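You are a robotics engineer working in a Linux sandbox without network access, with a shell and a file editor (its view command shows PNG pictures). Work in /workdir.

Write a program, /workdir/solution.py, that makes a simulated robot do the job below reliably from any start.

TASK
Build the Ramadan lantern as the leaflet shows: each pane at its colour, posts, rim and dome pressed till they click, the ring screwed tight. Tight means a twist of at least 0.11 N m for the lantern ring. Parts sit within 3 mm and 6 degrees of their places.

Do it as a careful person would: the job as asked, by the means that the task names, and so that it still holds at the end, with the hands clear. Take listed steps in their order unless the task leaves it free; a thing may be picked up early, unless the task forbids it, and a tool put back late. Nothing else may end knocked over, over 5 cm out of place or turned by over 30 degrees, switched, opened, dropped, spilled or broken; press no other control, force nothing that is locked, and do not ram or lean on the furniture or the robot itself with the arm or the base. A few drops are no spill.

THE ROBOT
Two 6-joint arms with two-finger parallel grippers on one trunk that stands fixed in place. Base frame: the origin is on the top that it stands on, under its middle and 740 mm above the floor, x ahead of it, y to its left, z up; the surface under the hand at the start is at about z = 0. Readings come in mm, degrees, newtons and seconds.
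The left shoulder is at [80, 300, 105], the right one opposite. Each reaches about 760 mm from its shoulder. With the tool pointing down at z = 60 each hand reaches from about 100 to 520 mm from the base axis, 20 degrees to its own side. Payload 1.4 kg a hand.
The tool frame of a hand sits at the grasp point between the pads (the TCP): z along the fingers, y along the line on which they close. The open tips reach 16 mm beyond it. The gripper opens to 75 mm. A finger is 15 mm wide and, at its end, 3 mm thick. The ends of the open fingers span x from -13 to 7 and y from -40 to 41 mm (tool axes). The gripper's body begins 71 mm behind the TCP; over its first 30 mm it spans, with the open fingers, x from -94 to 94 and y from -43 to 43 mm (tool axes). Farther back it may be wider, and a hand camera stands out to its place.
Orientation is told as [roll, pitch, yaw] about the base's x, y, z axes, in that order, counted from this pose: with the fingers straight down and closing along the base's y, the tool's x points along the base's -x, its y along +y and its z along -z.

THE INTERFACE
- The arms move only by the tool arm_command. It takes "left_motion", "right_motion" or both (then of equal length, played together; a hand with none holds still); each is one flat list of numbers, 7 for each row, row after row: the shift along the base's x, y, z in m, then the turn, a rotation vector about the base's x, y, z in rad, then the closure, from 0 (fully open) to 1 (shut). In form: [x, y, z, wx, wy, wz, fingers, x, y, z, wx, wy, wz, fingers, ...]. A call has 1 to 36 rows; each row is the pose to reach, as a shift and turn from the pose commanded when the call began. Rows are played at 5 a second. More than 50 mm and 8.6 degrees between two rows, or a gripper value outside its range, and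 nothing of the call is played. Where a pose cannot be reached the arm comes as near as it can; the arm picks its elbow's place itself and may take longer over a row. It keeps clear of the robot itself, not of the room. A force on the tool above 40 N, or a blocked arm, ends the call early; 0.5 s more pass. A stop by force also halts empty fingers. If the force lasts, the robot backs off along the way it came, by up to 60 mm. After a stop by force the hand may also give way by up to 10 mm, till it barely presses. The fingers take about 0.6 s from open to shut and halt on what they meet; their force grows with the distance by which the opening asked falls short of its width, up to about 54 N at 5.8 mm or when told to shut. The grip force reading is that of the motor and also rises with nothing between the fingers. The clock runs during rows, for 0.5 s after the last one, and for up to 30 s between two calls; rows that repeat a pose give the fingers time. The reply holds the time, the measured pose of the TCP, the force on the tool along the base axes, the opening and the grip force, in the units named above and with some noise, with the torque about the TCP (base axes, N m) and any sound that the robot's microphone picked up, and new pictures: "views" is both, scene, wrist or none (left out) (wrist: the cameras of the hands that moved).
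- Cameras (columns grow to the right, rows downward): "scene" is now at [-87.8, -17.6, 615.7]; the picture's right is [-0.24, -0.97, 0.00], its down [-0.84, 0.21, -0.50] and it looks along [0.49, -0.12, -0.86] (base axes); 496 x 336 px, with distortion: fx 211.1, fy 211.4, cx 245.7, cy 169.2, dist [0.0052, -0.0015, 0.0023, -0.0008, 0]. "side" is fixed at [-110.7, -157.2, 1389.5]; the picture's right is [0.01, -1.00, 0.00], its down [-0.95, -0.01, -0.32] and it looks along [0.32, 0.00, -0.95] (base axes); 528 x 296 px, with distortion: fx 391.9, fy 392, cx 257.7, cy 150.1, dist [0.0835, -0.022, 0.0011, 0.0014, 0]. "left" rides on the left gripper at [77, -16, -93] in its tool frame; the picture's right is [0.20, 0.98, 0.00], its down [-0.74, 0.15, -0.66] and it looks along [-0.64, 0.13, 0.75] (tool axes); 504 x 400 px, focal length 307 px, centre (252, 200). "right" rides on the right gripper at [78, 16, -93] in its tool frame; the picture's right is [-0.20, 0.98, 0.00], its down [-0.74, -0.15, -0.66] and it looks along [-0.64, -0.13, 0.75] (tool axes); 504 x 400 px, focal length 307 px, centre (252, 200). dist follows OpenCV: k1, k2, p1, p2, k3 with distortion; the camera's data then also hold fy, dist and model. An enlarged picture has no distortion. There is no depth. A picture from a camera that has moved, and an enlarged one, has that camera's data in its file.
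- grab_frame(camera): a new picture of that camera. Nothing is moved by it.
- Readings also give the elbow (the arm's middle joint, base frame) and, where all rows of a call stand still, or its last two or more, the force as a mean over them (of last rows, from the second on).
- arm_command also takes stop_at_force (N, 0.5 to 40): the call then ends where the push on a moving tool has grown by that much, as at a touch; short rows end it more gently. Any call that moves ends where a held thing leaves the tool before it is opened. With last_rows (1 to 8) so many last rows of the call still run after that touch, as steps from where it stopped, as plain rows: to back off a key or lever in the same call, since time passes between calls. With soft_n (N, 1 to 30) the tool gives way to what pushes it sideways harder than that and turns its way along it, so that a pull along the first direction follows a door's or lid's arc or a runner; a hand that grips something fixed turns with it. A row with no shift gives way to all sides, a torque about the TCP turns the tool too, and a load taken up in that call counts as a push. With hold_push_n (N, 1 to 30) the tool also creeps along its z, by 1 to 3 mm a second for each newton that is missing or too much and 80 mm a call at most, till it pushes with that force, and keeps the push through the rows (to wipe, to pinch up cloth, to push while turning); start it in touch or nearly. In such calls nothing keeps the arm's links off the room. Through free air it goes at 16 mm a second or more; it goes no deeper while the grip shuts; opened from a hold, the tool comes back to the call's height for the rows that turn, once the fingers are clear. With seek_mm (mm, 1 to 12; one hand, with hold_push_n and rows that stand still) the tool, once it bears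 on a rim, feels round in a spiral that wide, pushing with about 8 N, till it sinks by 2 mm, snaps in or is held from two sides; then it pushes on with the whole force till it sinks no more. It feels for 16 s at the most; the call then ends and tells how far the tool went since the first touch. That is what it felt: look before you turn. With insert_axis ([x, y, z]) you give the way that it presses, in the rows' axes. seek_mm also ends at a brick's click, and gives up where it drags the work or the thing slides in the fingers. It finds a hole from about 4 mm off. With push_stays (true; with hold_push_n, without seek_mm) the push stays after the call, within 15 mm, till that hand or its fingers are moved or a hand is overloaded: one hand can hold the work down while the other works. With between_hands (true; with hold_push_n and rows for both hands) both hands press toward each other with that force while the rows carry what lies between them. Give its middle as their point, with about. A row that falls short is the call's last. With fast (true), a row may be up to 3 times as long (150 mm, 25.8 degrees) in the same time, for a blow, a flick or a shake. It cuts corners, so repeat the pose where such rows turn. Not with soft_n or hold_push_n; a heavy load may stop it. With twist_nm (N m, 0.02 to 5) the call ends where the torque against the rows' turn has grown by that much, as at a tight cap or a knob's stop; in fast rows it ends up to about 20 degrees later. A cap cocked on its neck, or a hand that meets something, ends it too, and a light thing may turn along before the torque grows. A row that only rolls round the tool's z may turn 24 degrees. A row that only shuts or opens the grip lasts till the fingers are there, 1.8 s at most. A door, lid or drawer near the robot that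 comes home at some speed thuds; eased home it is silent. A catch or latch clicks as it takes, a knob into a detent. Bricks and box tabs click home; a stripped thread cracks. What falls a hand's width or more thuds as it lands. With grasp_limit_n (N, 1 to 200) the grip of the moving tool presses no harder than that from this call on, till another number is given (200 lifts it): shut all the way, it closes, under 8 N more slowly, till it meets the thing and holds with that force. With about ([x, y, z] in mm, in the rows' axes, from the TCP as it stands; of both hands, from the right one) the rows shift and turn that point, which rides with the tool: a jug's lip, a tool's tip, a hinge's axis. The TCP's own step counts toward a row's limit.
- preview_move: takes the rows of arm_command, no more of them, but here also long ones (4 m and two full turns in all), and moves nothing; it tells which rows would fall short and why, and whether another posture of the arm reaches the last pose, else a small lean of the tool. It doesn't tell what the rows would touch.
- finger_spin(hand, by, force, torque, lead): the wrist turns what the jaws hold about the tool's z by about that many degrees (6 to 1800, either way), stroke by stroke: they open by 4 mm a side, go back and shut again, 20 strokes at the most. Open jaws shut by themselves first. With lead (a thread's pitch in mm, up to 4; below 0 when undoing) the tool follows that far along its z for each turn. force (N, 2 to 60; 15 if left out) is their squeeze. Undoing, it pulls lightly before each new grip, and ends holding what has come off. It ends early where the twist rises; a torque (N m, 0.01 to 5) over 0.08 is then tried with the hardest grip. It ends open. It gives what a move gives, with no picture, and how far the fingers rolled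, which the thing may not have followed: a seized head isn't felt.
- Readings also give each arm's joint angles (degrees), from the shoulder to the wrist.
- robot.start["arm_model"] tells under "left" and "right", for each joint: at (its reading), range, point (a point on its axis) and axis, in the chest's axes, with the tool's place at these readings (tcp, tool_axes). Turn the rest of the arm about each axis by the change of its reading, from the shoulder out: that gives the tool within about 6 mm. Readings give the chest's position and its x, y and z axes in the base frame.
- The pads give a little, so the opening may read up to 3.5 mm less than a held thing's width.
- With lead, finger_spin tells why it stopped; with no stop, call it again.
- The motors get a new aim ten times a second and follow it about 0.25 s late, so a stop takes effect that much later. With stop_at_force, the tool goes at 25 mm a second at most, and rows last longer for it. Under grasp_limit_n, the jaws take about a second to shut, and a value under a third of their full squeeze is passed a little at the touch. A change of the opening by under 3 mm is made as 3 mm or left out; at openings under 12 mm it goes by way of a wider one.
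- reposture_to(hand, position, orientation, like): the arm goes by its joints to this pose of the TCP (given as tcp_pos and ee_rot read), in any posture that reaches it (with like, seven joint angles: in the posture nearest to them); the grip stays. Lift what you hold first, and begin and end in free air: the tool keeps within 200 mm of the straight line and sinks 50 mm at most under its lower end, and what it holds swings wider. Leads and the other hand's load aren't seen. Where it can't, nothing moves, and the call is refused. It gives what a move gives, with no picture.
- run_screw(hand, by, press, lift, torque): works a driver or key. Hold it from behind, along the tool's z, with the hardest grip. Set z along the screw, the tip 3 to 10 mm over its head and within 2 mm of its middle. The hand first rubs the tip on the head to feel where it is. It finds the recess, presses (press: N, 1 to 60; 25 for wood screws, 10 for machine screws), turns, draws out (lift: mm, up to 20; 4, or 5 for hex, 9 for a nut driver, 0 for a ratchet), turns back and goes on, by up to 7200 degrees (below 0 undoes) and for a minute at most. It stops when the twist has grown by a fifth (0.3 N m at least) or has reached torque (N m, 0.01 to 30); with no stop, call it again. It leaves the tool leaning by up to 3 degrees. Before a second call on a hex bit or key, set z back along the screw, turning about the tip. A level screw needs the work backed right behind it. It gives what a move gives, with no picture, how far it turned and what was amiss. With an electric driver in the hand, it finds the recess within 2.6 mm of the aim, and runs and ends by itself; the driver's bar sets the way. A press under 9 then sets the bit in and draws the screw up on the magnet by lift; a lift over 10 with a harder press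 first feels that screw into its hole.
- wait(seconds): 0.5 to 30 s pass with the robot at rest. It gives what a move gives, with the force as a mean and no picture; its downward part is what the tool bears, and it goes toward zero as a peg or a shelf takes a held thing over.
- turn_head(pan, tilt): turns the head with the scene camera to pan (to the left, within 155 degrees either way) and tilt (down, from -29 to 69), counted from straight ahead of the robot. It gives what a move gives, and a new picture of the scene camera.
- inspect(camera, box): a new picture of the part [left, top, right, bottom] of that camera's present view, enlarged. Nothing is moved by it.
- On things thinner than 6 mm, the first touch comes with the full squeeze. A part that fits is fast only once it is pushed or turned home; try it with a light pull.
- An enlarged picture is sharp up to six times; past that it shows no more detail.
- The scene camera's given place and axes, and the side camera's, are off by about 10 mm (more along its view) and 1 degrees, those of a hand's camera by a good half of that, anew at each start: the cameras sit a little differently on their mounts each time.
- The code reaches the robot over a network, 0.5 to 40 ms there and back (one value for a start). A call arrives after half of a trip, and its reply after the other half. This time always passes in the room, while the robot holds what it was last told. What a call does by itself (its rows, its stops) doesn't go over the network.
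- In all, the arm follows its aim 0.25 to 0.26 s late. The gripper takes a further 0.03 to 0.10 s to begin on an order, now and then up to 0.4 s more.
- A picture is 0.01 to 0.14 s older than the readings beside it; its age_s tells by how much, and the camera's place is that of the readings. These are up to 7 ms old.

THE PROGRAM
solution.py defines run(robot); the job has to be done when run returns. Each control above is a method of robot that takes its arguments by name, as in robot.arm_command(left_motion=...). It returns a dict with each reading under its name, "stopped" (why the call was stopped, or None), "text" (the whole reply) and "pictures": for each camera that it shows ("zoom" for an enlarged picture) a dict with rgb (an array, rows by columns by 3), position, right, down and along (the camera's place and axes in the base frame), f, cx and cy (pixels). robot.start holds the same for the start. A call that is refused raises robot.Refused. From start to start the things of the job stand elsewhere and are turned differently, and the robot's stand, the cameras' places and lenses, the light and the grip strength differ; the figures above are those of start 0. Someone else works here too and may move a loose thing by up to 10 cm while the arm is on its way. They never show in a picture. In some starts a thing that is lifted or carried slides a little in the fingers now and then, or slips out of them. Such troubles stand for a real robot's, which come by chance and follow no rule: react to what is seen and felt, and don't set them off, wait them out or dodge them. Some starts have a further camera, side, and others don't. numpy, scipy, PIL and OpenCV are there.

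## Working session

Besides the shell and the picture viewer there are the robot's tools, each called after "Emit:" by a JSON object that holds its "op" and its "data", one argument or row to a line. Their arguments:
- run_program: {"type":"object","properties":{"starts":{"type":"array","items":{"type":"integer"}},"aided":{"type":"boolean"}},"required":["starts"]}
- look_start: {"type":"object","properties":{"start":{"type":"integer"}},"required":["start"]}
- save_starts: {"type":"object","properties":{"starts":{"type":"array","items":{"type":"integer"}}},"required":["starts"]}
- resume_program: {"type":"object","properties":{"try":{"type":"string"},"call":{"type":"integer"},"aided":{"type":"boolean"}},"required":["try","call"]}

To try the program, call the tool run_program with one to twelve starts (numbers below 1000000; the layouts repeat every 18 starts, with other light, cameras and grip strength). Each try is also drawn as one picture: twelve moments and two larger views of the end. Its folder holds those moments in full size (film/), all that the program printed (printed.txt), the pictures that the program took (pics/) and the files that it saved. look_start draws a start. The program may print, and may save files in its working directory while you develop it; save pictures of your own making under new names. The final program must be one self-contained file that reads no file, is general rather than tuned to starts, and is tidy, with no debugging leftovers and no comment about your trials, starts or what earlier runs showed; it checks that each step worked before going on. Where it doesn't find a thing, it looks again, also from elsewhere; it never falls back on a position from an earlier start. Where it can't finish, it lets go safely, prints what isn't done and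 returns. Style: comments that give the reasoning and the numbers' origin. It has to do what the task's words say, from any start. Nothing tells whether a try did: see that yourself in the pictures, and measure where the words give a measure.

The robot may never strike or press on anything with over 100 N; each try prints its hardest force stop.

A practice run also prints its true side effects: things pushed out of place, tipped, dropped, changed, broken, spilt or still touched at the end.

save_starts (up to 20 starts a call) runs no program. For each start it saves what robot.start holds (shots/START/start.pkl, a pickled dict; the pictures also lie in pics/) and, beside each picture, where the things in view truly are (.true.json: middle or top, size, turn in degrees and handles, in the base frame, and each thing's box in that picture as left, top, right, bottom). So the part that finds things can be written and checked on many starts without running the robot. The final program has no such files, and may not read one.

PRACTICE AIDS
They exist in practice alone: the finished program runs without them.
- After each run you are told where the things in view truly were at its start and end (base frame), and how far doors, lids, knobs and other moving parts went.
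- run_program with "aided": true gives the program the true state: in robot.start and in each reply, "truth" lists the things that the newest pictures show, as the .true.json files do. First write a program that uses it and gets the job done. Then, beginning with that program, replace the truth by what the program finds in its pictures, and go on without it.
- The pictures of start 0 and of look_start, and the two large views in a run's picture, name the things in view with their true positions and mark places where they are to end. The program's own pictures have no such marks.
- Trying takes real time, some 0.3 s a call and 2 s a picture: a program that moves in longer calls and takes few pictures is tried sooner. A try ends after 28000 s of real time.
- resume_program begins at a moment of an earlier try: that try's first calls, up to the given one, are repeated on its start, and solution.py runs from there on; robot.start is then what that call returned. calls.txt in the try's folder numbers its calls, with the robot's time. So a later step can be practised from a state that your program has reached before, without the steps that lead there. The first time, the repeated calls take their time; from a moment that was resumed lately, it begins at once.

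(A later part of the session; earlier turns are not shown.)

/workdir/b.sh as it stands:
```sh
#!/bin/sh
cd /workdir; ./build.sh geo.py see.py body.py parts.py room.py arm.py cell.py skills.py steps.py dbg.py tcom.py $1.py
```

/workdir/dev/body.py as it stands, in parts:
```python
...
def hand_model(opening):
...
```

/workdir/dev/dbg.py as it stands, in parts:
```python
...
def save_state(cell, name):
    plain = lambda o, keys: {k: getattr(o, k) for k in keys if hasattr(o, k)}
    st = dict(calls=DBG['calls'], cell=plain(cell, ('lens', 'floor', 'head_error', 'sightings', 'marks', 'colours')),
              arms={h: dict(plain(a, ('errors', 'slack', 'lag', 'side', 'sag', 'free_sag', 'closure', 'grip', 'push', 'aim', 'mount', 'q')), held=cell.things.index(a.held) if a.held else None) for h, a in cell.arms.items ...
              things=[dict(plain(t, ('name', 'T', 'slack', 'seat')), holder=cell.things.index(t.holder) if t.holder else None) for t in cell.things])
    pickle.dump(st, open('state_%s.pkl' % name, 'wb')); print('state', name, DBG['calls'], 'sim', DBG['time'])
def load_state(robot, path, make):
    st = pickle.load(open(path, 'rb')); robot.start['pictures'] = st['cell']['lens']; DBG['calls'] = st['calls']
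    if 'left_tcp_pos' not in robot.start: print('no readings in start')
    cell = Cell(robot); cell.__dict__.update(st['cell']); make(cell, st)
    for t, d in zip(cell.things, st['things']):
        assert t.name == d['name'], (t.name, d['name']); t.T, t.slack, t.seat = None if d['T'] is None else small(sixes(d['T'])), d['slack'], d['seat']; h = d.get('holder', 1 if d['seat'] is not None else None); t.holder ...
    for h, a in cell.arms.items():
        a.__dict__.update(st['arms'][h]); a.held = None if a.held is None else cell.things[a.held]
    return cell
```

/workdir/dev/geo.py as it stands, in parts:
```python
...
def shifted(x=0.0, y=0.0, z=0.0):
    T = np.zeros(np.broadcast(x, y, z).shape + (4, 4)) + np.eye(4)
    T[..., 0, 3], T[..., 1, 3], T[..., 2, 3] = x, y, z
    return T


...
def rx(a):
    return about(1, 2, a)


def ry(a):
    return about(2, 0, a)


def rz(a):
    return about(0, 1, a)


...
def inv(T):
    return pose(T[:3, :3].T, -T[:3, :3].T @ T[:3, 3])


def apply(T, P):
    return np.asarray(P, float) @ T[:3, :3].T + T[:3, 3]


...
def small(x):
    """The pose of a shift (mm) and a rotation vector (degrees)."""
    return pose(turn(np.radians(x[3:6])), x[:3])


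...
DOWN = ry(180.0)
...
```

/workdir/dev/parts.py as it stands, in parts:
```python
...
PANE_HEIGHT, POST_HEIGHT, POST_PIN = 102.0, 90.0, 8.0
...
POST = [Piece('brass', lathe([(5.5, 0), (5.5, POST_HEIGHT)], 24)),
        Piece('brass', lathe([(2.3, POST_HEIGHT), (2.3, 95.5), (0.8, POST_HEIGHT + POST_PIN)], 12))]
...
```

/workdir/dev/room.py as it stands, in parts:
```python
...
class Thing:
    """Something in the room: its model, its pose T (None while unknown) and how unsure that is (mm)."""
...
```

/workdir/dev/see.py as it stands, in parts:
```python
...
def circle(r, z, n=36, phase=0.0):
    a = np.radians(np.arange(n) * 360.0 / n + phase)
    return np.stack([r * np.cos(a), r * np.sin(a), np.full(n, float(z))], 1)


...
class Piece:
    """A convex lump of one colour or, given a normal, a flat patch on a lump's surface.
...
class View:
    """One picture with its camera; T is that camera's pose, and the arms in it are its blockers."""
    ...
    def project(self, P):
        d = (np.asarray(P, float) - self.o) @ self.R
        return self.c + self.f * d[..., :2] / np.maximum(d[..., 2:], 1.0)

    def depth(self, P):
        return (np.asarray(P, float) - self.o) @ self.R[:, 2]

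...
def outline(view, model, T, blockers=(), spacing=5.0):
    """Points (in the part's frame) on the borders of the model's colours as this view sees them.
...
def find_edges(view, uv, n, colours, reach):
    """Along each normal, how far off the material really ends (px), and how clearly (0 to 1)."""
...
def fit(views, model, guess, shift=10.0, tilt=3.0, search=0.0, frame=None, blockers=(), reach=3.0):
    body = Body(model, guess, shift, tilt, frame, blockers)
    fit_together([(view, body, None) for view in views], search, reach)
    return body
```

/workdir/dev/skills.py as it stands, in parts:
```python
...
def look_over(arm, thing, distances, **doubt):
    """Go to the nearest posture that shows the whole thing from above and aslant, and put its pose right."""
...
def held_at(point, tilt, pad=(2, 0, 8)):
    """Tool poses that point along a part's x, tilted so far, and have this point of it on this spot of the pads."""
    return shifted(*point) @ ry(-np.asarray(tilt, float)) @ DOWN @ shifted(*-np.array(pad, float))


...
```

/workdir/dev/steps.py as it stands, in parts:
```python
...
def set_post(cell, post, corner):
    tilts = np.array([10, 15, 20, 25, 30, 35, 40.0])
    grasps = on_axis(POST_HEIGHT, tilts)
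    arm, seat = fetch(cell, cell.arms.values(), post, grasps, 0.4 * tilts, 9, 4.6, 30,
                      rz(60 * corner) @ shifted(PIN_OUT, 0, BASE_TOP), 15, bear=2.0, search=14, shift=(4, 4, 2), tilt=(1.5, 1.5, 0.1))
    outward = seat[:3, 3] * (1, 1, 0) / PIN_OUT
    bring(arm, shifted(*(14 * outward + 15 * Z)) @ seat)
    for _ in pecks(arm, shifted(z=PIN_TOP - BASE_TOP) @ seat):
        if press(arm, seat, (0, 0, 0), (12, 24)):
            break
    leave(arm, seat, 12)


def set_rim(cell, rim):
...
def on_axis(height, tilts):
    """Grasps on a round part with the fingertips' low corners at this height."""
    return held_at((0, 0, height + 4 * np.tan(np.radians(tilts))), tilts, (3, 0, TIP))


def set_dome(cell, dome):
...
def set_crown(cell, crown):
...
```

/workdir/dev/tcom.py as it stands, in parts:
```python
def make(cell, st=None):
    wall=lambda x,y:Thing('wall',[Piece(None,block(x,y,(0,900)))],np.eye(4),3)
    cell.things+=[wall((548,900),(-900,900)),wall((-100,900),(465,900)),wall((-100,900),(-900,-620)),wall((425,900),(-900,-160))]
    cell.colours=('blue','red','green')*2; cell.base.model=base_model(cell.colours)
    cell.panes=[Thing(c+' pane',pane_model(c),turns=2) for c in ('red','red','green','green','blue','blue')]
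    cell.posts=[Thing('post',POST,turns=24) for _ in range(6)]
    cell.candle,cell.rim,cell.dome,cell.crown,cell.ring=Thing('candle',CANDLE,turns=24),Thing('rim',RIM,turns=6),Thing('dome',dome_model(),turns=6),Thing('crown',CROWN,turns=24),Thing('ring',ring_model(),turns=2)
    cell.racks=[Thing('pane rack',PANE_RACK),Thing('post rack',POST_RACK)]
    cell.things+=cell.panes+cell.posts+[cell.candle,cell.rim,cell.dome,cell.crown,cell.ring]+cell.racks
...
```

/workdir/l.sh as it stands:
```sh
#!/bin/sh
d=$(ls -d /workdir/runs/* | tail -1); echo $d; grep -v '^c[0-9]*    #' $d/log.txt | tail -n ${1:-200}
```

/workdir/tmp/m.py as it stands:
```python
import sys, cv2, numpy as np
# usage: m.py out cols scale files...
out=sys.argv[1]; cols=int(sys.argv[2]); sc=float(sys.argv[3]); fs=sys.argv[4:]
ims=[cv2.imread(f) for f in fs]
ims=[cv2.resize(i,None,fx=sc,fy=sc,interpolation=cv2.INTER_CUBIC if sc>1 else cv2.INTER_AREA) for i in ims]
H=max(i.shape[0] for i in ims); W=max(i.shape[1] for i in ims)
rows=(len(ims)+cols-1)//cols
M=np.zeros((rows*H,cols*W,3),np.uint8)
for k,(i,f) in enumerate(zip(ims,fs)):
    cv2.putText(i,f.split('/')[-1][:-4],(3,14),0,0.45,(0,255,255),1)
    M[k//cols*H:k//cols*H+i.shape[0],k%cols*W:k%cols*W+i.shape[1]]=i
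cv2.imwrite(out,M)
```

```bash
cd /workdir; ./l.sh 40; ls runs/028_start12 runs/028_start12/film
```

```text
/workdir/runs/028_start12
c512 grasp post 36.07 right [ -2.65 0. 107.52 180. 20. 180. ] 
c514 see post [449.6 -70.23 3.07 0.22 0.59 27.61] [-0.81 -6.67 -0.52 -0.3 0.89 -0.01] 1.00 91 #12
c516 see post [449.05 -70.38 2.82 0.29 1.16 27.61] [-0.56 0.12 -0.26 0.07 0.58 -0. ] 0.99 111 #13
c518 at grasp [ 1.27 0.05 -0.61 -0.14 -0.03 -0.04] 
c519 closed 2.90 50.90 
c520 lifted 2.90 
c521 watch 0 68 [ 0.4 -0.01 -0.92] 1.47 1.00 
c523   far scene [-1.33 -2.91 -0.87] 0.85 91 
c524   far left [-0.22 -5.13 -7.15] 0.84 238 
c524 lantern [-2.41 0.59 -0.68] [ 0.15 0.03 -0.26] 0.97 125 
c524 held [0.75 0.64 1.45] [-0.16 0.94 0.1 ] 0.97 190 rel [ -28.5 -65.73 41.09 0.82 1.1 -179.69] 
c527   far scene [ 1.19 -3.29 -0.66] 0.79 104 
c528   far left [ 2.13 -5.6 -6.34] 0.83 237 
c528 lantern [0.21 0.48 1.38] [ 0.11 -0.01 -0.07] 0.93 126 
c528 held [-0.89 0.78 -0.32] [ 0.07 0.39 -0.05] 0.93 128 rel [ -28.34 -50.03 41.45 -0.13 0.55 -179.83] 
c530 hover 1.28 [-0.6 0.56 -1.4 0.12 0.03 0.12] 
c531 peck [0. 0.] 1.53 [ 1.14 -0.3 -1.53 -0.38 -0.18 0.19] [0.3, 1.1, 1.2] 
c535   far scene [ 0.84 -3.92 -1.3 ] 0.80 106 
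c536   far left [ 1.86 -6.09 -7.77] 0.83 231 
c536 lantern [ 0.74 -0.44 -1.11] [-0.17 -0.24 0.07] 0.92 123 
c536 held [-1.26 1.63 0.94] [-0.37 0.86 0.05] 0.86 113 rel [-29.32 -48.24 44.17 -0.28 0.14 179.61] 
c538 hover 3.42 [-0.2 0.42 -2.39 -0.01 0.23 0.21] 
c540   far scene [ 0.27 -3.32 -0.95] 0.82 104 
c541   far left [ 1.34 -5.78 -6.73] 0.80 229 
c541 lantern [-0.16 -0.25 -0.22] [ 0.03 -0.11 -0.13] 0.98 131 
c541 held [0.38 0.37 0.45] [ 0.04 0.05 -0.05] 0.94 116 rel [ -28.01 -50.09 38.76 -0.14 0.22 -179.53] 
c543 hover 2.57 [-1.61 0.9 -1.65 0.26 0.33 -0.35] 
c544 peck [0. 0.] 2.74 [ 0.34 0.32 -3.57 -0.2 -0.02 0.07] [1.0, 1.1, 0.0] 
c545   TEXT None ['heard: snap'] ['stopped', 'text', 'time', 'heard', 'truth', 'pictures'] 
c545 press 12 snap [ 2.84 -1.92 2.48 -1.24 -0.71 0.74] [0.4, 1.1, 12.6] 2.90 
c550   far scene [ 0.4 -3.05 -0.71] 0.81 114 
c551   far left [ 1.53 -5.42 -6.53] 0.83 244 
c551 lantern [-0.42 0.47 1.17] [0.09 0.2 0.09] 0.88 98 
c551 held [ 3.07 -0.21 1.05] [-0.82 0.36 0.38] 0.85 139 rel [ -28.9 -47.83 30.67 -0.69 -0.47 -179.18] 
c551 LEFT post [ 0.7 -1.02 0.27 -0.69 -0.47 0.82] 
c551 grasp post 25.67 left [ -7.99 0. 107.54 180. 40. 180. ] 
c554 see post [ 447.14 -101.82 3.83 -0.34 0.73 -77.4 ] [-1.69 2. 0.57 -0.5 0.14 -0.01] 1.00 116 #29
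c556 see post [ 447.16 -102.55 3.8 -0.29 0.17 -77.4 ] [ 0.72 -0.15 -0.02 0.05 -0.56 -0. ] 0.99 145 #30
c560 at grasp [ 3.96 2.16 3.74 0.09 0.29 -0.17] 
c561 closed 0.00 39.60 
runs/028_start12:
calls.txt
film
film.png
log.txt
pics
printed.txt
prof.txt
solution.py
state_post3.pkl
state_post4.pkl
v001.jpg
v002.jpg
v003.jpg
v004.jpg
v005.jpg
v006.jpg
v007.jpg
v008.jpg
v009.jpg
v010.jpg
v011.jpg
v012.jpg
v013.jpg
v014.jpg
v015.jpg
v016.jpg
v017.jpg
v018.jpg
v019.jpg
v020.jpg
v021.jpg
v022.jpg
v023.jpg
v024.jpg
v025.jpg
v026.jpg
v027.jpg
v028.jpg
v029.jpg
v030.jpg

runs/028_start12/film:
00_809s.png
01_809s.png
02_854s.png
03_854s.png
04_854s.png
05_900s.png
06_900s.png
07_952s.png
08_952s.png
09_952s.png
10_1001s.png
11_1001s.png
```

View /workdir/start0/pics/000_scene.png

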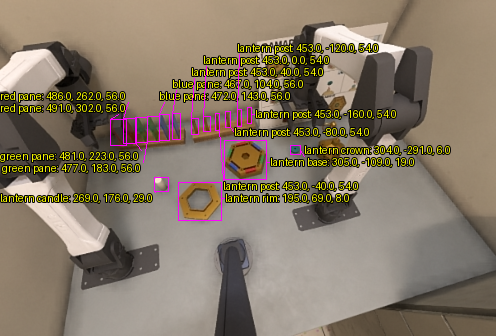

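```bash
cd /workdir; python3 tmp/m.py tmp/a.png 2 1 runs/028_start12/v029.jpg runs/028_start12/v030.jpg runs/028_start12/film/10_1001s.png runs/028_start12/film/11_1001s.png; tail -12 runs/028_start12/calls.txt | cut -c1-300
```

```text
552 983.0 s arm_command
553 987.4 s arm_command
554 987.4 s inspect
555 989.6 s arm_command
556 989.6 s inspect
557 991.0 s arm_command
558 992.2 s arm_command
559 993.5 s arm_command
560 995.2 s arm_command
561 996.8 s arm_command
562 998.3 s arm_command
563 1001.0 s arm_command
```

View /workdir/tmp/a.png

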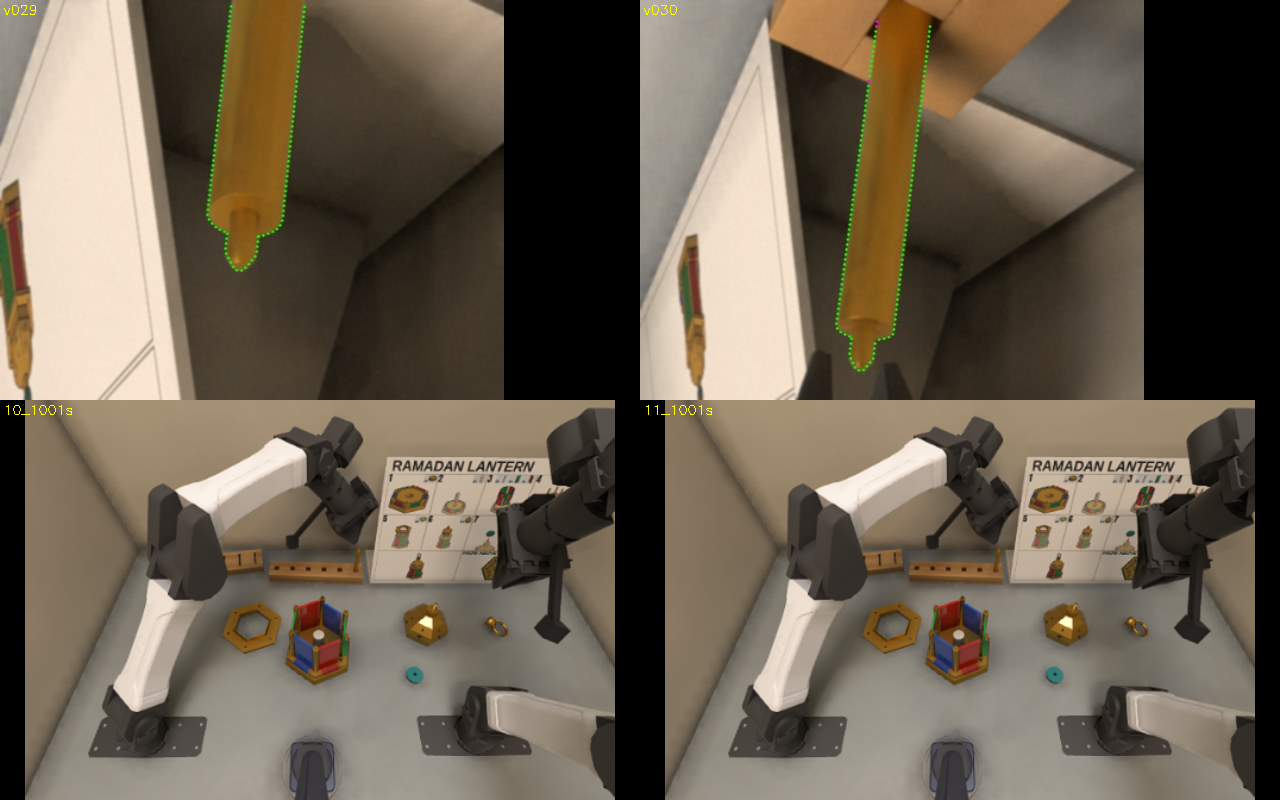

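```bash
cd /workdir; ls runs/028_start12/pics | tail -6; cat > dev/dv.py <<'EOF'
# offline helpers
import json, pickle, glob, sys, os, time
for _f in ('geo','see','body','parts','room','arm'): exec(compile(open(f'/workdir/dev/{_f}.py').read(),_f,'exec'))
np.set_printoptions(precision=2,suppress=True,linewidth=170)
camT=camera_pose
def mkview(p,blockers=(),T=None):
    v=View(p,camT(p) if T is None else T,blockers); v.raw=p['rgb']; return v
def loadpic(f):
    f=f[:-4] if f.endswith('.png') else f
    p=json.load(open(f+'.json')); p['rgb']=cv2.imread(f+'.png')[:,:,::-1]; return p
def load(f,blockers=()): return mkview(loadpic(f),blockers)
def draw(v,items,blockers=(),gain=1.3,sc=1):
    im=np.clip(getattr(v,'raw',v.rgb)[:,:,::-1]*gain,0,255).astype(np.uint8).copy()
    if sc!=1: im=cv2.resize(im,None,fx=sc,fy=sc,interpolation=cv2.INTER_CUBIC)
    for model,T in items:
        X,n,c=outline(v,model,T,blockers)
        if not len(X): continue
        uv=v.project(apply(T,X)); off,cl=find_edges(v,uv,n,c,3); kk=v.f/max(60,np.median(v.depth(apply(T,X))))
        for p,o,k in zip(uv,off,cl):
            cv2.circle(im,tuple(np.round(((p+0.5)*sc-0.5)*8).astype(int)),6,(0,255,0) if k>0.17 and abs(o)<max(1.2,.4*kk) else (255,0,255),-1,cv2.LINE_AA,3)
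    return im
def mont(ims,cols,out='/workdir/tmp/a.png'):
    H=max(i.shape[0] for i in ims); W=max(i.shape[1] for i in ims); rows=(len(ims)+cols-1)//cols
    M=np.zeros((rows*H,cols*W,3),np.uint8)
    for k,i in enumerate(ims): M[k//cols*H:k//cols*H+i.shape[0],k%cols*W:k%cols*W+i.shape[1]]=i
    cv2.imwrite(out,M)
def show(T): return np.r_[T[:3,3],Rot.from_matrix(T[:3,:3]).as_euler('xyz',degrees=True)]
def readT(r,h):
    a=r[h+'_ee_rot']; return shifted(*r[h+'_tcp_pos'])@rz(a[2])@ry(a[1])@rx(a[0])@DOWN
def unkeep(k):
    v=View(k,k['T'],[([Piece(c,p,rough=True) for c,p in m],T) for m,T in k['blockers']]); v.raw=k['rgb']; v.name=k['name']; return v
def truthT(t): return shifted(t['centre'][0], t['centre'][1], t['foot_top_z'][0]) @ rz(t['yaw'])
EOF
cat > tmp/c1.py <<'EOF'
exec(open('/workdir/dev/dv.py').read())
st=pickle.load(open('runs/028_start12/state_post4.pkl','rb'))
for h in ('left','right'): print(h,st['arms'][h]['errors'])
fs=sorted(glob.glob('runs/028_start12/pics/*zoom*.png'))
a=st['arms']['left']; M=a['mount']@small(a['errors'][18:])
p=loadpic(fs[-1]); v=mkview(p,T=M)
print(fs[-1],v.f)
ims=[draw(v,[(hand_model(9),np.eye(4))])]
G=inv(held_at((0,0,93.36),40,(3,0,16)))
F=fit([v],POST,shifted(-8,0,14)@G,10,3,search=20,reach=4); F=fit([v],POST,F.T,10,3,reach=2)
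print(apply(F.T,(0,0,93.36)),F.share,np.sqrt(np.diag(F.cov))[:3])
ims.append(draw(v,[(POST,F.T)]))
mont(ims,2)
EOF
python3 tmp/c1.py
```

```text
605_zoom.json
605_zoom.png
608_zoom.json
608_zoom.png
610_zoom.json
610_zoom.png
left [ 1.24 -0.48  0.31  0.52 -1.62  3.75  0.14  0.01  0.03  0.02  0.14 -0.01  0.    0.08  0.02  0.42  1.05 -0.02 -4.99  1.39  4.43 -0.8   0.26  0.42]
right [-1.55 -0.09 -0.67  0.63  2.31 -3.05  0.14  0.09 -0.04  0.    0.07  0.07  0.    0.08  0.05  0.25  0.94  0.01  1.77 -6.91 -4.76  0.05  0.1   1.14]
runs/028_start12/pics/610_zoom.png 725.9Traceback (most recent call last):
  File "/workdir/tmp/c1.py", line 9, in <module>
    G=inv(held_at((0,0,93.36),40,(3,0,16)))
          ^^^^^^^
NameError: name 'held_at' is not defined
```

View /workdir/tmp/a.png

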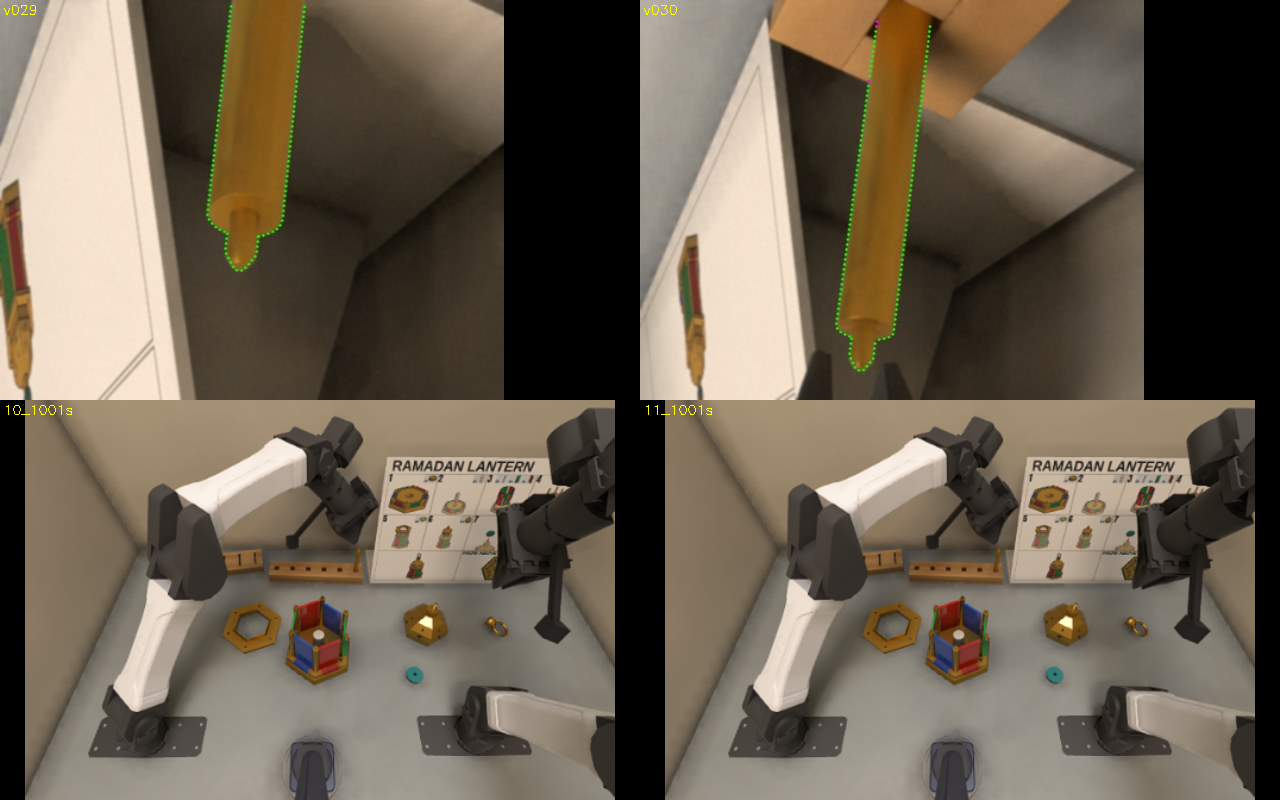

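```bash
cd /workdir; sed -i "s/'room','arm')/'room','arm','cell','skills')/" dev/dv.py; python3 tmp/c1.py | tail -1
```

```text
[ 2.25  2.9  27.  ] 0.9673202614379085 [2.   0.39 0.56]
```

View /workdir/tmp/a.png

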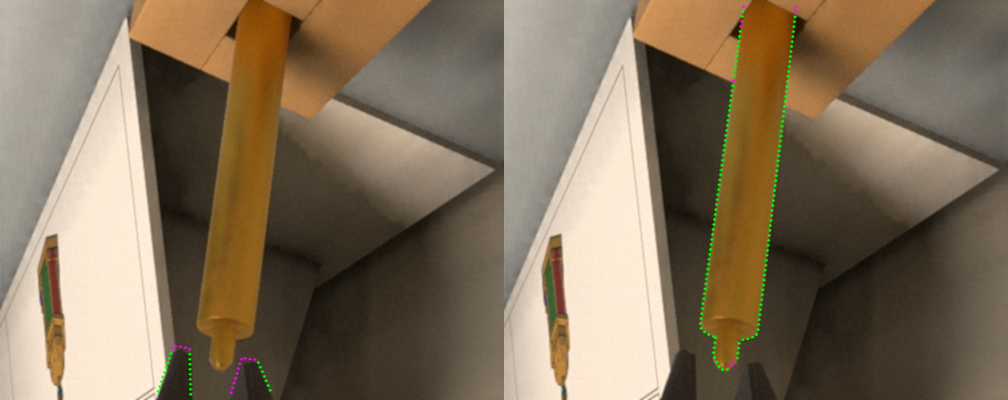

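```bash
cd /workdir; ls shots | tr '\n' ' '; ls shots/12/pics; python3 - <<'EOF'
import json,glob
for f in sorted(glob.glob('shots/12/pics/*.true.json')):
    d=json.load(open(f)); th=d['things'] if isinstance(d,dict) else d
    print(f,[t['name'] for t in th if 'pane' not in t['name'] and 'post' not in t['name']])
names=set()
for f in glob.glob('shots/*/pics/*.true.json'):
    d=json.load(open(f)); th=d['things'] if isinstance(d,dict) else d
    for t in th:
        if t['name'] not in names: names.add(t['name']); print(f,t)
EOF
ls runs/014_start12 runs/014_start13 2>/dev/null | head -20; cat dev/t8.py | head -20
```

```text
0 1 10 11 12 13 14 15 16 17 2 3 4 5 6 7 8 9 000_left.json
000_left.png
000_left.true.json
000_right.json
000_right.png
000_right.true.json
000_scene.json
000_scene.png
000_scene.true.json
000_side.json
000_side.png
000_side.true.json
shots/12/pics/000_left.true.json ['lantern base', 'lantern candle', 'lantern crown', 'lantern rim']
shots/12/pics/000_right.true.json ['lantern base', 'lantern candle', 'lantern crown', 'lantern rim']
shots/12/pics/000_scene.true.json ['lantern base', 'lantern candle', 'lantern crown', 'lantern rim']
shots/12/pics/000_side.true.json ['lantern base', 'lantern candle', 'lantern crown', 'lantern rim']
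shots/3/pics/000_side.true.json {'name': 'lantern base', 'centre': [257.0, 16.0, 19.0], 'size': [154.0, 133.0, 38.0], 'yaw': 168.0, 'tilt': 0, 'foot_top_z': [0.0, 38.0], 'box': [232, 153, 271, 197]}
shots/3/pics/000_side.true.json {'name': 'lantern candle', 'centre': [284.0, 441.0, 29.0], 'size': [22.0, 22.0, 58.0], 'yaw': 124.0, 'tilt': 0, 'foot_top_z': [0.0, 58.0], 'box': [117, 195, 131, 203]}
shots/3/pics/000_side.true.json {'name': 'red pane', 'centre': [471.0, 497.0, 56.0], 'size': [42.0, 4.0, 102.0], 'yaw': -11.0, 'tilt': 2, 'foot_top_z': [5.0, 107.0], 'box': [83, 138, 98, 155]}
shots/3/pics/000_side.true.json {'name': 'green pane', 'centre': [456.0, 419.0, 56.0], 'size': [42.0, 4.0, 102.0], 'yaw': -11.0, 'tilt': 2, 'foot_top_z': [5.0, 107.0], 'box': [111, 136, 122, 153]}
shots/3/pics/000_side.true.json {'name': 'blue pane', 'centre': [441.0, 340.0, 56.0], 'size': [42.0, 4.0, 102.0], 'yaw': -11.0, 'tilt': 2, 'foot_top_z': [5.0, 107.0], 'box': [136, 135, 146, 153]}
shots/3/pics/000_side.true.json {'name': 'lantern crown', 'centre': [352.0, -250.0, 6.0], 'size': [34.0, 34.0, 12.0], 'yaw': -19.0, 'tilt': 0, 'foot_top_z': [0.0, 12.0], 'box': [314, 124, 324, 134]}
shots/3/pics/000_side.true.json {'name': 'lantern post', 'centre': [453.0, 240.0, 54.0], 'size': [11.0, 11.0, 98.0], 'yaw': -90.0, 'tilt': 0, 'foot_top_z': [5.0, 103.0], 'box': [167, 129, 176, 136]}
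shots/3/pics/000_side.true.json {'name': 'lantern rim', 'centre': [230.0, 259.0, 8.0], 'size': [138.0, 120.0, 16.0], 'yaw': 95.0, 'tilt': 0, 'foot_top_z': [0.0, 16.0], 'box': [164, 180, 204, 221]}
runs/014_start12:
calls.txt
film
film.png
log.pkl
pics
printed.txt
solution.py

runs/014_start13:
calls.txt
film
film.png
log.pkl
pics
printed.txt
solution.py

def run(robot):
    log=[]; h='left'
    a=XArm(robot,h,log)
    q=ik(h,shifted(250,60,150)@rz(-50)@ry(-20)@DOWN); a.go(q-1.5); a.go(q)
    c=q.copy()
    for s in [0.07]*20+[-0.07]*35+[0.07]*20:
        c=c+s; a.play([c],'step')
    for k in range(5):
        r=robot.wait(seconds=3); log.append(dict(tag='wait',cmd=c,q=ik(h,readT(r,h)),r=r))
    for k in range(4):
        a.play([c]*3,'still')
    pickle.dump(log,open('log.pkl','wb'))
```

```bash
cd /workdir; python3 - <<'EOF'
import re
s=open('dev/tcom.py').read()
s=s.replace("wall((425,900),(-900,-160))]","Thing('leaflet',[Piece(None,[(x,y,z) for y in (-560,-145) for x,z in ((425,0),(510,280),(600,0),(600,280))])],np.eye(4),3)]")
open('dev/tcom.py','w').write(s)
s=open('dev/steps.py').read()
s=s.replace("tilts = np.array([10, 15, 20, 25, 30, 35, 40.0])\n    grasps = on_axis(POST_HEIGHT, tilts)","tilts = np.array([10, 15, 20, 25, 30, 35.0])\n    grasps = on_axis(POST_HEIGHT, tilts)")
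open('dev/steps.py','w').write(s)
EOF
cat > dev/t15.py <<'EOF'
def main(robot):
    cell=load_state(robot,'/workdir/runs/028_start12/state_post4.pkl',make)
    set_post(cell,cell.posts[5],5)
    save_state(cell,'post5')
    look_over(cell.left,cell.rim,(220,300),search=15)
    set_rim(cell,cell.rim); save_state(cell,'rim')
    look_over(cell.right,cell.dome,(220,300),search=15)
    set_dome(cell,cell.dome); save_state(cell,'dome')
    look_over(cell.right,cell.crown,(200,280),search=15)
    set_crown(cell,cell.crown); save_state(cell,'crown')
EOF
./b.sh t15
```

```text
(no output)
```

Emit:
{"op": "resume_program", "data": {
  "try": "028_start12",
  "call": 551,
  "aided": true
}}

```text
start 12: the program ran to its end; ended at 977 s after 0 calls; force stops 0; side effects: none; picture: runs/029_start12/film.png
truly, at the start (base frame, mm): lantern base middle [335.0, -110.0, 19.0], turned -87.0 degrees; lantern candle middle [337.0, 400.0, 29.0], turned -149.0 degrees; red pane middle [461.0, 346.0, 56.0], turned 10.0 degrees; green pane middle [475.0, 268.0, 56.0], turned 10.0 degrees; blue pane middle [488.0, 189.0, 56.0], turned 10.0 degrees; red pane middle [468.0, 307.0, 56.0], turned 10.0 degrees; green pane middle [481.0, 228.0, 56.0], turned 10.0 degrees; blue pane middle [495.0, 149.0, 56.0], turned 10.0 degrees; lantern crown middle [174.0, -211.0, 6.0], turned -109.0 degrees; lantern post middle [452.0, 92.0, 54.0], turned -92.0 degrees; lantern post middle [451.0, 52.0, 54.0], turned -92.0 degrees; lantern post middle [449.0, 12.0, 54.0], turned -92.0 degrees; lantern post middle [448.0, -28.0, 54.0], turned -92.0 degrees; lantern post middle [447.0, -68.0, 54.0], turned -92.0 degrees; lantern post middle [445.0, -108.0, 54.0], turned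 -92.0 degrees; lantern rim middle [295.0, 138.0, 8.0], turned 111.0 degrees
truly, at the end (base frame, mm): lantern base middle [232.0, -12.0, 19.0], turned -67.0 degrees; lantern candle middle [232.0, -12.0, 45.0], turned 127.0 degrees; red pane middle [187.0, -31.0, 67.0], turned -67.0 degrees; green pane middle [225.0, -60.0, 67.0], turned -8.0 degrees; blue pane middle [193.0, 17.0, 67.0], turned -127.0 degrees; red pane middle [276.0, 7.0, 67.0], turned -67.0 degrees; green pane middle [237.0, 36.0, 67.0], turned -7.0 degrees; blue pane middle [269.0, -40.0, 67.0], turned -127.0 degrees; lantern crown middle [174.0, -211.0, 6.0], turned -109.0 degrees; lantern post middle [254.0, -64.0, 79.0], turned -145.0 degrees; lantern post middle [287.0, -19.0, 79.0], turned -138.0 degrees; lantern post middle [265.0, 32.0, 79.0], turned -83.0 degrees; lantern post middle [210.0, 39.0, 79.0], turned -98.0 degrees; lantern post middle [176.0, -6.0, 79.0], turned -8.0 degrees; lantern post middle [445.0, -108.0, 54.0], turned -92.0 degrees; lantern rim middle [295.0, 138.0, 8.0], turned 111.0 degrees
load_state:1536 < main:1565 AssertionError(('leaflet', 'wall'))
real 218 sim 0 calls 551 arm 0 pics 0
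```

```bash
cd /workdir; sed -i "s/assert t.name == d\['name'\], (t.name, d\['name'\]); //" dev/dbg.py; ./b.sh t15
```

```text
(no output)
```

Emit:
{"op": "resume_program", "data": {
  "try": "028_start12",
  "call": 551,
  "aided": true
}}

```text
start 12: the program ran to its end; ended at 1234 s after 199 calls; force stops 0; side effects: fl crown is still touched; picture: runs/030_start12/film.png
truly, at the start (base frame, mm): lantern base middle [335.0, -110.0, 19.0], turned -87.0 degrees; lantern candle middle [337.0, 400.0, 29.0], turned -149.0 degrees; red pane middle [461.0, 346.0, 56.0], turned 10.0 degrees; green pane middle [475.0, 268.0, 56.0], turned 10.0 degrees; blue pane middle [488.0, 189.0, 56.0], turned 10.0 degrees; red pane middle [468.0, 307.0, 56.0], turned 10.0 degrees; green pane middle [481.0, 228.0, 56.0], turned 10.0 degrees; blue pane middle [495.0, 149.0, 56.0], turned 10.0 degrees; lantern crown middle [174.0, -211.0, 6.0], turned -109.0 degrees; lantern post middle [452.0, 92.0, 54.0], turned -92.0 degrees; lantern post middle [451.0, 52.0, 54.0], turned -92.0 degrees; lantern post middle [449.0, 12.0, 54.0], turned -92.0 degrees; lantern post middle [448.0, -28.0, 54.0], turned -92.0 degrees; lantern post middle [447.0, -68.0, 54.0], turned -92.0 degrees; lantern post middle [445.0, -108.0, 54.0], turned -92.0 degrees; lantern rim middle [295.0, 138.0, 8.0], turned 111.0 degrees
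truly, at the end (base frame, mm): lantern base middle [232.0, -12.0, 19.0], turned -67.0 degrees; red pane middle [187.0, -31.0, 67.0], turned -67.0 degrees; green pane middle [226.0, -61.0, 67.0], turned -7.0 degrees; blue pane middle [193.0, 17.0, 67.0], turned -127.0 degrees; green pane middle [237.0, 36.0, 67.0], turned -7.0 degrees; blue pane middle [268.0, -40.0, 67.0], turned -127.0 degrees; lantern crown middle [226.0, -7.0, 233.0], turned -88.0 degrees; lantern post middle [253.0, -64.0, 79.0], turned -145.0 degrees; lantern post middle [287.0, -19.0, 79.0], turned -138.0 degrees; lantern post middle [265.0, 32.0, 79.0], turned -83.0 degrees; lantern post middle [210.0, 39.0, 79.0], turned -98.0 degrees; lantern post middle [176.0, -5.0, 79.0], turned -8.0 degrees; lantern post middle [198.0, -57.0, 79.0], turned -97.0 degrees; lantern rim middle [232.0, -12.0, 128.0], turned 173.0 degrees; lantern dome middle [232.0, -12.0, 175.0], turned 53.0 degrees; lantern ring middle [291.0, -425.0, 8.0], turned -38.0 degrees
state post5 607 sim 1042.8
state rim 639 sim 1096.0
state dome 671 sim 1142.7
pecks:1365 < set_crown:1472 < main:1573 Trouble('the crown finds no way into its place')
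real 837 sim 1234 calls 750 arm 741 pics 69
```

```bash
cd /workdir; ./l.sh 90 | grep -v '  far '
```

```text
/workdir/runs/030_start12
c643 see dome [ 291.6 -255.08 -1.69 -0.12 0.46 -1.63] [ 0.78 0.29 0.25 -0.36 -0.13 -0.29] 0.81 236 #36
c645 see dome [ 292.28 -254.67 -0.93 -0.07 0.35 -1.59] [ 0.67 0.42 0.77 0.05 -0.11 0.04] 0.86 286 #37
c646 at grasp [-1.33 -0.24 0.59 0.09 0.38 0.1 ] 
c647 closed 22.90 50.60 
c648 lifted 22.90 
c649 watch 69 89 [ 0.35 -0.82 -0.46] 1.64 1.00 
c653 lantern [0.77 0.86 1.01] [-0.13 -0.32 0.46] 0.90 46 
c653 held [ 0.19 0.21 -0.72] [-0.13 0.26 -0.13] 0.86 465 rel [ -0.87 -4.13 146.71 0.39 -0.01 120.15] 
c657 lantern [-0.17 0.39 -0.53] [0.15 0.07 0.12] 0.88 51 
c657 held [1.03 2.2 0.28] [-0.21 0.15 -0.3 ] 0.85 428 rel [ 1.59 -1.2 138.74 0.07 0.63 119.89] 
c659 hover 2.10 [-0.25 -0.42 1.61 0.44 -0.28 -0.15] 
c660 peck [0. 0.] 3.12 [ 0.36 0.54 -3.13 -0.21 -0.1 0.2 ] [1.5, 0.8, -0.2] 
c661 press 5  [ 0.06 -0.16 1.59 -0.67 -0.3 0.21] [1.2, -0.7, 5.4] 22.90 
c662 press 10  [ 1.81 0.08 1.51 -0.73 -1.19 0.25] [2.8, 0.4, 9.9] 22.90 
c663 press 15  [ 2.07 0.28 1.67 -0.72 -1.59 0.23] [0.9, 1.4, 15.7] 22.90 
c664 press 20  [ 0.13 -0.1 0.52 -0.74 -1.69 0.22] [1.7, -0.3, 20.0] 22.90 
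c665   TEXT None ['heard: snap'] ['stopped', 'text', 'time', 'heard', 'truth', 'pictures'] 
c665 press 25 snap [ 1.03 -1. -1.08 -1.01 -1.67 0.07] [2.1, 0.8, 23.8] 22.90 
c671 lantern [0.4 0.06 0.3 ] [-0.08 -0.07 -0.21] 1.00 40 
c671 held [1.37 0.22 1.94] [-0.18 -0.32 0.27] 0.10 57 rel [ -2.34 6.57 129.81 -0.74 -4.2 119.85] 
c671 LEFT dome [ 6.55 -1.93 5.74 -1.03 -3.87 -0.02] 
c673 see crown [ 172.52 -207.96 2.94 0.04 0. -110.21] [-2.39 -2.39 2.94 0.04 0. -1.21] 0.59 81 #47
c673 grasp crown 33.97 left [ -5.4 0. 20.17 180. 30. 180. ] 
c676 see crown [ 182.01 -215.3  2.14 -0.2  0.63 -81.16] [ 8.85 8.1 -0.81 -0.23 0.65 -0.95] 0.61 84 #48
c678 see crown [ 180.12 -214.64 3.39 -0.22 0.96 -80.94] [-0.96 -1.77 1.24 -0.03 0.32 0.22] 0.64 149 #49
c680 at grasp [ 0.29 -0.05 0.68 -0.07 -0.03 0.13] 
c681 closed 30.40 50.50 
c682 lifted 30.40 
c683 watch 131 144 [ 0.44 0.9 -0.07] 1.24 0.83 
c687 lantern [-0.21 1.11 -1.63] [ 0.04 -0.5 0.66] 0.75 120 
c687 held [ 1.44 -0.25 -1.9 ] [ 0.01 -1.65 -0.01] 0.31 37 rel [ 1.02 -0.56 234.15 0.09 -1.49 -0.84] 
c691 lantern [ 0.64 -1.64 -0.09] [-0.02 -0.12 -0.19] 0.77 127 
c691 held [ 0.84 0.1 -0.86] [ 0.02 -0.8 -0.02] 0.33 35 rel [ -3.  1.36 229.73 0.09 -0.84 0.04] 
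c693 hover 4.04 [ 1.07 -0.36 -0.69 0.01 0.16 -0.04] 
c696 lantern [-0.19 1.04 0.72] [-0.01 -0.07 0.01] 0.72 120 
c696 held [ 0.92 0.17 -0.75] [ 0.04 -0.44 -0.03] 0.30 36 rel [ 0.41 -1.29 226.11 -0.05 -0.22 -0.02] 
c698 hover 1.87 [ 0.83 0.47 -2.38 -0.08 -0.02 0.27] 
c699 peck [0. 0.] -0.06 [-0.66 -0.02 0.06 0.04 -0.62 0.13] [1.0, -0.6, 2.7] 
c704 lantern [-0.07 0.09 -0.55] [ 0.05 0.02 -0.1 ] 0.75 128 
c704 held [ 1.11 0.13 -0.35] [ 0.03 -0.6 -0.03] 0.33 35 rel [ -3.21 -1.14 231.91 -0.08 -1.14 0.04] 
c706 hover 5.65 [ 0.24 0.51 -1.27 0.1 0.37 0.03] 
c709 lantern [ 0.41 -0.21 -0.06] [-0. -0.03 -0.06] 0.72 122 
c709 held [ 0.76 0.01 -0.21] [ 0.02 -0.41 -0.02] 0.34 37 rel [ -0.75 0.74 226.05 0.19 0.01 0.08] 
c711 hover 1.71 [-0.09 -0.68 -1.67 -0.1 0.28 -0.05] 
c712 peck [0. 0.] -0.25 [ 0.44 -0.5 0.24 0.06 -0.71 -0.13] [-0.8, -0.6, 3.5] 
c717 lantern [-0.21 -0.22 0.1 ] [-0.07 0. 0.02] 0.76 127 
c717 held [ 1.1 -0.01 -0.54] [ 0.04 -0.54 -0.03] 0.33 34 rel [ 2.01 0.28 229.34 0.25 -0.97 0.01] 
c719 hover 1.96 [-0.74 -0.49 0.45 -0.09 -0.06 -0.17] 
c720 peck [2.2 0. ] -0.13 [ 1.91 -0.57 0.26 -0.1 -0.61 -0.01] [0.6, -0.9, 4.6] 
c725 lantern [-0.17 0.38 -0.26] [ 0.05 0.01 -0.15] 0.78 133 
c725 held [ 1.01 0. -0.55] [ 0.03 -0.54 -0.01] 0.34 36 rel [ -0.25 3.38 226.18 0.03 -0.39 0.07] 
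c727 hover 1.72 [ 0.08 1.17 -0.52 0.05 0.07 0.18] 
c728 peck [0. 2.2] -0.90 [ 0.06 2.7 0.75 0.21 -0.9 -0.02] [0.8, -1.0, 3.7] 
c733 lantern [ 0.22 -0.45 0.19] [-0.08 -0.02 -0.1 ] 0.79 143 
c733 held [ 1.09 0.04 -0.43] [ 0.03 -0.52 -0.01] 0.33 36 rel [ -3.02 -0.24 227.82 0.09 -0.89 -0.12] 
c735 hover 0.95 [ 0.58 -0.29 -2.18 -0.03 0.45 -0.16] 
c736 peck [-2.2 0. ] -0.43 [-1.76 -0.2 0.45 0.19 -1.37 -0.1 ] [0.4, -2.0, 3.7] 
c741 lantern [0.18 0.2 0.16] [ 0.02 0.01 -0.03] 0.78 142 
c741 held [ 1.47 0.27 -0.97] [ 0.04 -0.02 -0.04] 0.28 33 rel [ -4.02 -3.18 229.89 0.15 -0.69 -0.46] 
c743 hover 4.43 [ 1.29 -0.3 -1.81 -0.01 0.1 -0.03] 
c746 lantern [0.17 0.93 0.34] [ 0.16 -0.06 -0.03] 0.77 138 
c746 held [ 0.76 -0.34 -0.52] [ 0.03 -0.41 -0. ] 0.32 36 rel [ 0.32 -1.77 225.31 -0.3 -0.27 0.25] 
c748 hover 2.15 [ 0.48 -0.79 -0.68 0.09 0.02 -0.13] 
c749 peck [-0. -2.2] 0.54 [ 0.46 -2.2 -0.55 0.1 -0.63 0.13] [0.0, -2.1, 3.2] 
```

```bash
cd /workdir; ./l.sh 200 | grep -v '  far ' | head -48; d=runs/030_start12; ls $d/v*.jpg | wc -l; python3 tmp/m.py tmp/a.png 3 1 $d/v04[4-6].jpg $d/v04[7-9].jpg $d/v05[0-2].jpg
```

```text
/workdir/runs/030_start12
c551 grasp post 26.52 left [ -6.72 0. 107.63 180. 35. 180. ] 
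c554 see post [ 447.87 -103.22 2.81 0.  0.63 -47.39] [ 1.06 2.16 -0.43 -0.43 0.2 -0. ] 0.99 117 #1
c556 see post [ 448.44 -103.81 3.07 0.21 -0.21 -47.39] [ 0.82 0.03 0.26 0.2 -0.84 0. ] 0.96 136 #2
c560 at grasp [-1.5 0.66 0.3 -0.08 -0.27 -0.29] 
c561 closed 2.90 50.60 
c562 lifted 2.90 
c563 watch 25 57 [ 0.73 0.55 -0.41] 1.37 1.00 
c567 lantern [ 0.82 -1.25 0.89] [-0.38 -0.15 0.33] 0.71 146 
c567 held [0.04 0.19 0.02] [0.13 1.61 0.1 ] 0.95 180 rel [ 28.52 -59.17 38.77 0.82 2.52 14.47] 
c571 lantern [ 0.5 0.16 -0.86] [ 0.07 -0.13 -0.11] 0.77 158 
c571 held [-0.97 0.32 0.7 ] [-0.27 -0.23 0.17] 0.76 97 rel [ 28.69 -48.42 42.36 0.06 -0.23 15.07] 
c573 hover 1.51 [ 0.57 0.41 -0.47 0.07 -0.07 -0.01] 
c574 peck [0. 0.] 1.44 [ 1.17 -0.1 -1.52 -0.12 -0.32 0.1 ] [0.0, -2.0, 1.1] 
c579 lantern [-0.39 -0.39 -0.43] [ 0.01 0.04 -0.05] 0.75 154 
c579 held [-0.07 0.67 -0.13] [-0.04 -0.13 -0.08] 0.74 96 rel [ 28.67 -48.23 43.16 -0.03 -0.28 15.07] 
c581 hover 2.29 [ 0.93 -1.2 -0.51 -0.04 -0.2 -0.13] 
c582 peck [0. 0.] 0.56 [ 3.74 -1.61 -0.6 -0.23 -0.68 0.08] [0.0, -2.3, 3.6] 
c587 lantern [-0.3 0.43 0.15] [ 0.02 0.11 -0.03] 0.76 152 
c587 held [ 1.28 2.11 -1.53] [-0.73 0.09 0.15] 0.74 96 rel [ 28.63 -48.35 43.82 0.46 -0.08 15.05] 
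c589 hover 3.37 [-0.22 0.18 -0.68 -0.03 0.06 0.06] 
c592 lantern [0.54 0.04 0.07] [ 0.01 -0.06 0.07] 0.79 161 
c592 held [ 1.29 0.35 -1.17] [ 0.16 1.12 -0.18] 0.99 103 rel [ 26.06 -49.79 40.44 -0.26 1.22 15.02] 
c594 hover 4.48 [ 0.3 0.19 -0.31 0.08 -0.06 0.01] 
c597 lantern [-0.11 -0.54 -0.24] [-0.09 0.01 -0.03] 0.76 160 
c597 held [ 1.27 0.04 -0.77] [ 0.02 0.29 -0.02] 0.95 122 rel [ 29.23 -48.46 41.07 0.09 0.14 15.1 ] 
c599 hover 1.23 [-2.18 -0.69 -1.77 -0.05 0.38 -0.44] 
c600 peck [2.2 0. ] 3.57 [ 0.41 -1.26 -3.73 -0.12 0.28 -0.23] [0.7, -0.6, 1.1] 
c601   TEXT None ['heard: snap'] ['stopped', 'text', 'time', 'heard', 'truth', 'pictures'] 
c601 press 12 snap [ 0.84 -0.1 1.87 0.04 -0.03 -0.19] [0.7, 0.1, 12.8] 2.90 
c607 lantern [-2.3 -1.46 1.05] [-0.3 0.44 0.15] 0.80 113 
c607 held [4.63 0.42 1.01] [-0.34 2.32 0.06] 0.92 114 rel [ 27.25 -47.84 29.91 0.29 0.82 15.17] 
c607 LEFT post [-0.66 1.21 -0.49 0.29 0.82 0.17] 
c609 see rim [293.61 139.18 -1.24 0.56 -0.28 110.07] [ 1.6 0.88 -1.24 0.56 -0.29 -0.93] 0.91 253 #24
c609 grasp rim 36.45 right [ 4.12 -36. 24.47 180. 10. 180. ] 
c613 see rim [299.25 138.98 0.08 0.  0.58 -9.84] [ 5.57 0.78 1.38 0.04 -0.04 0.09] 0.87 253 #25
c615 see rim [299.55 139.23 0.31 0.  0.53 -9.78] [ 0.26 0.3 0.23 -0. -0.06 0.05] 0.85 265 #26
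c616 at grasp [-0.18 -0.49 -1.07 0.23 0.19 -0.03] 
c617 closed 2.30 50.70 
c618 lifted 2.30 
c619 watch 0 152 [ 0.55 -0.02 -0.83] 1.67 1.00 
c621 lantern [ 2.52 0.25 -1.6 ] [ 0.41 0.04 -0.2 ] 0.81 76 
c621 held [-0.58 -0.56 1.25] [-0.84 0.66 0.21] 0.82 336 rel [ -2.37 1.49 138.41 0.93 1.22 119.97] 
c624 lantern [ 0.21 0.6 -0.92] [ 0.06 -0.17 0.11] 0.68 63 
c624 held [ 0.15 -0.32 0.02] [ 0.18 0.12 -0.01] 0.83 328 rel [ -1.21 -2.83 131.97 -0.06 0.36 120.43] 
c626 hover 3.13 [-0.37 1.42 -0.2 -0.02 -0.04 0.04] 
c628 lantern [-0.32 -0.57 -0.59] [-0.11 -0.09 0.14] 0.70 64 
c628 held [ 0.33 -0.61 0.16] [0.07 0.14 0.1 ] 0.80 321 rel [ -1.1 -1.46 131.53 -0.07 -0.03 119.94] 
79
```

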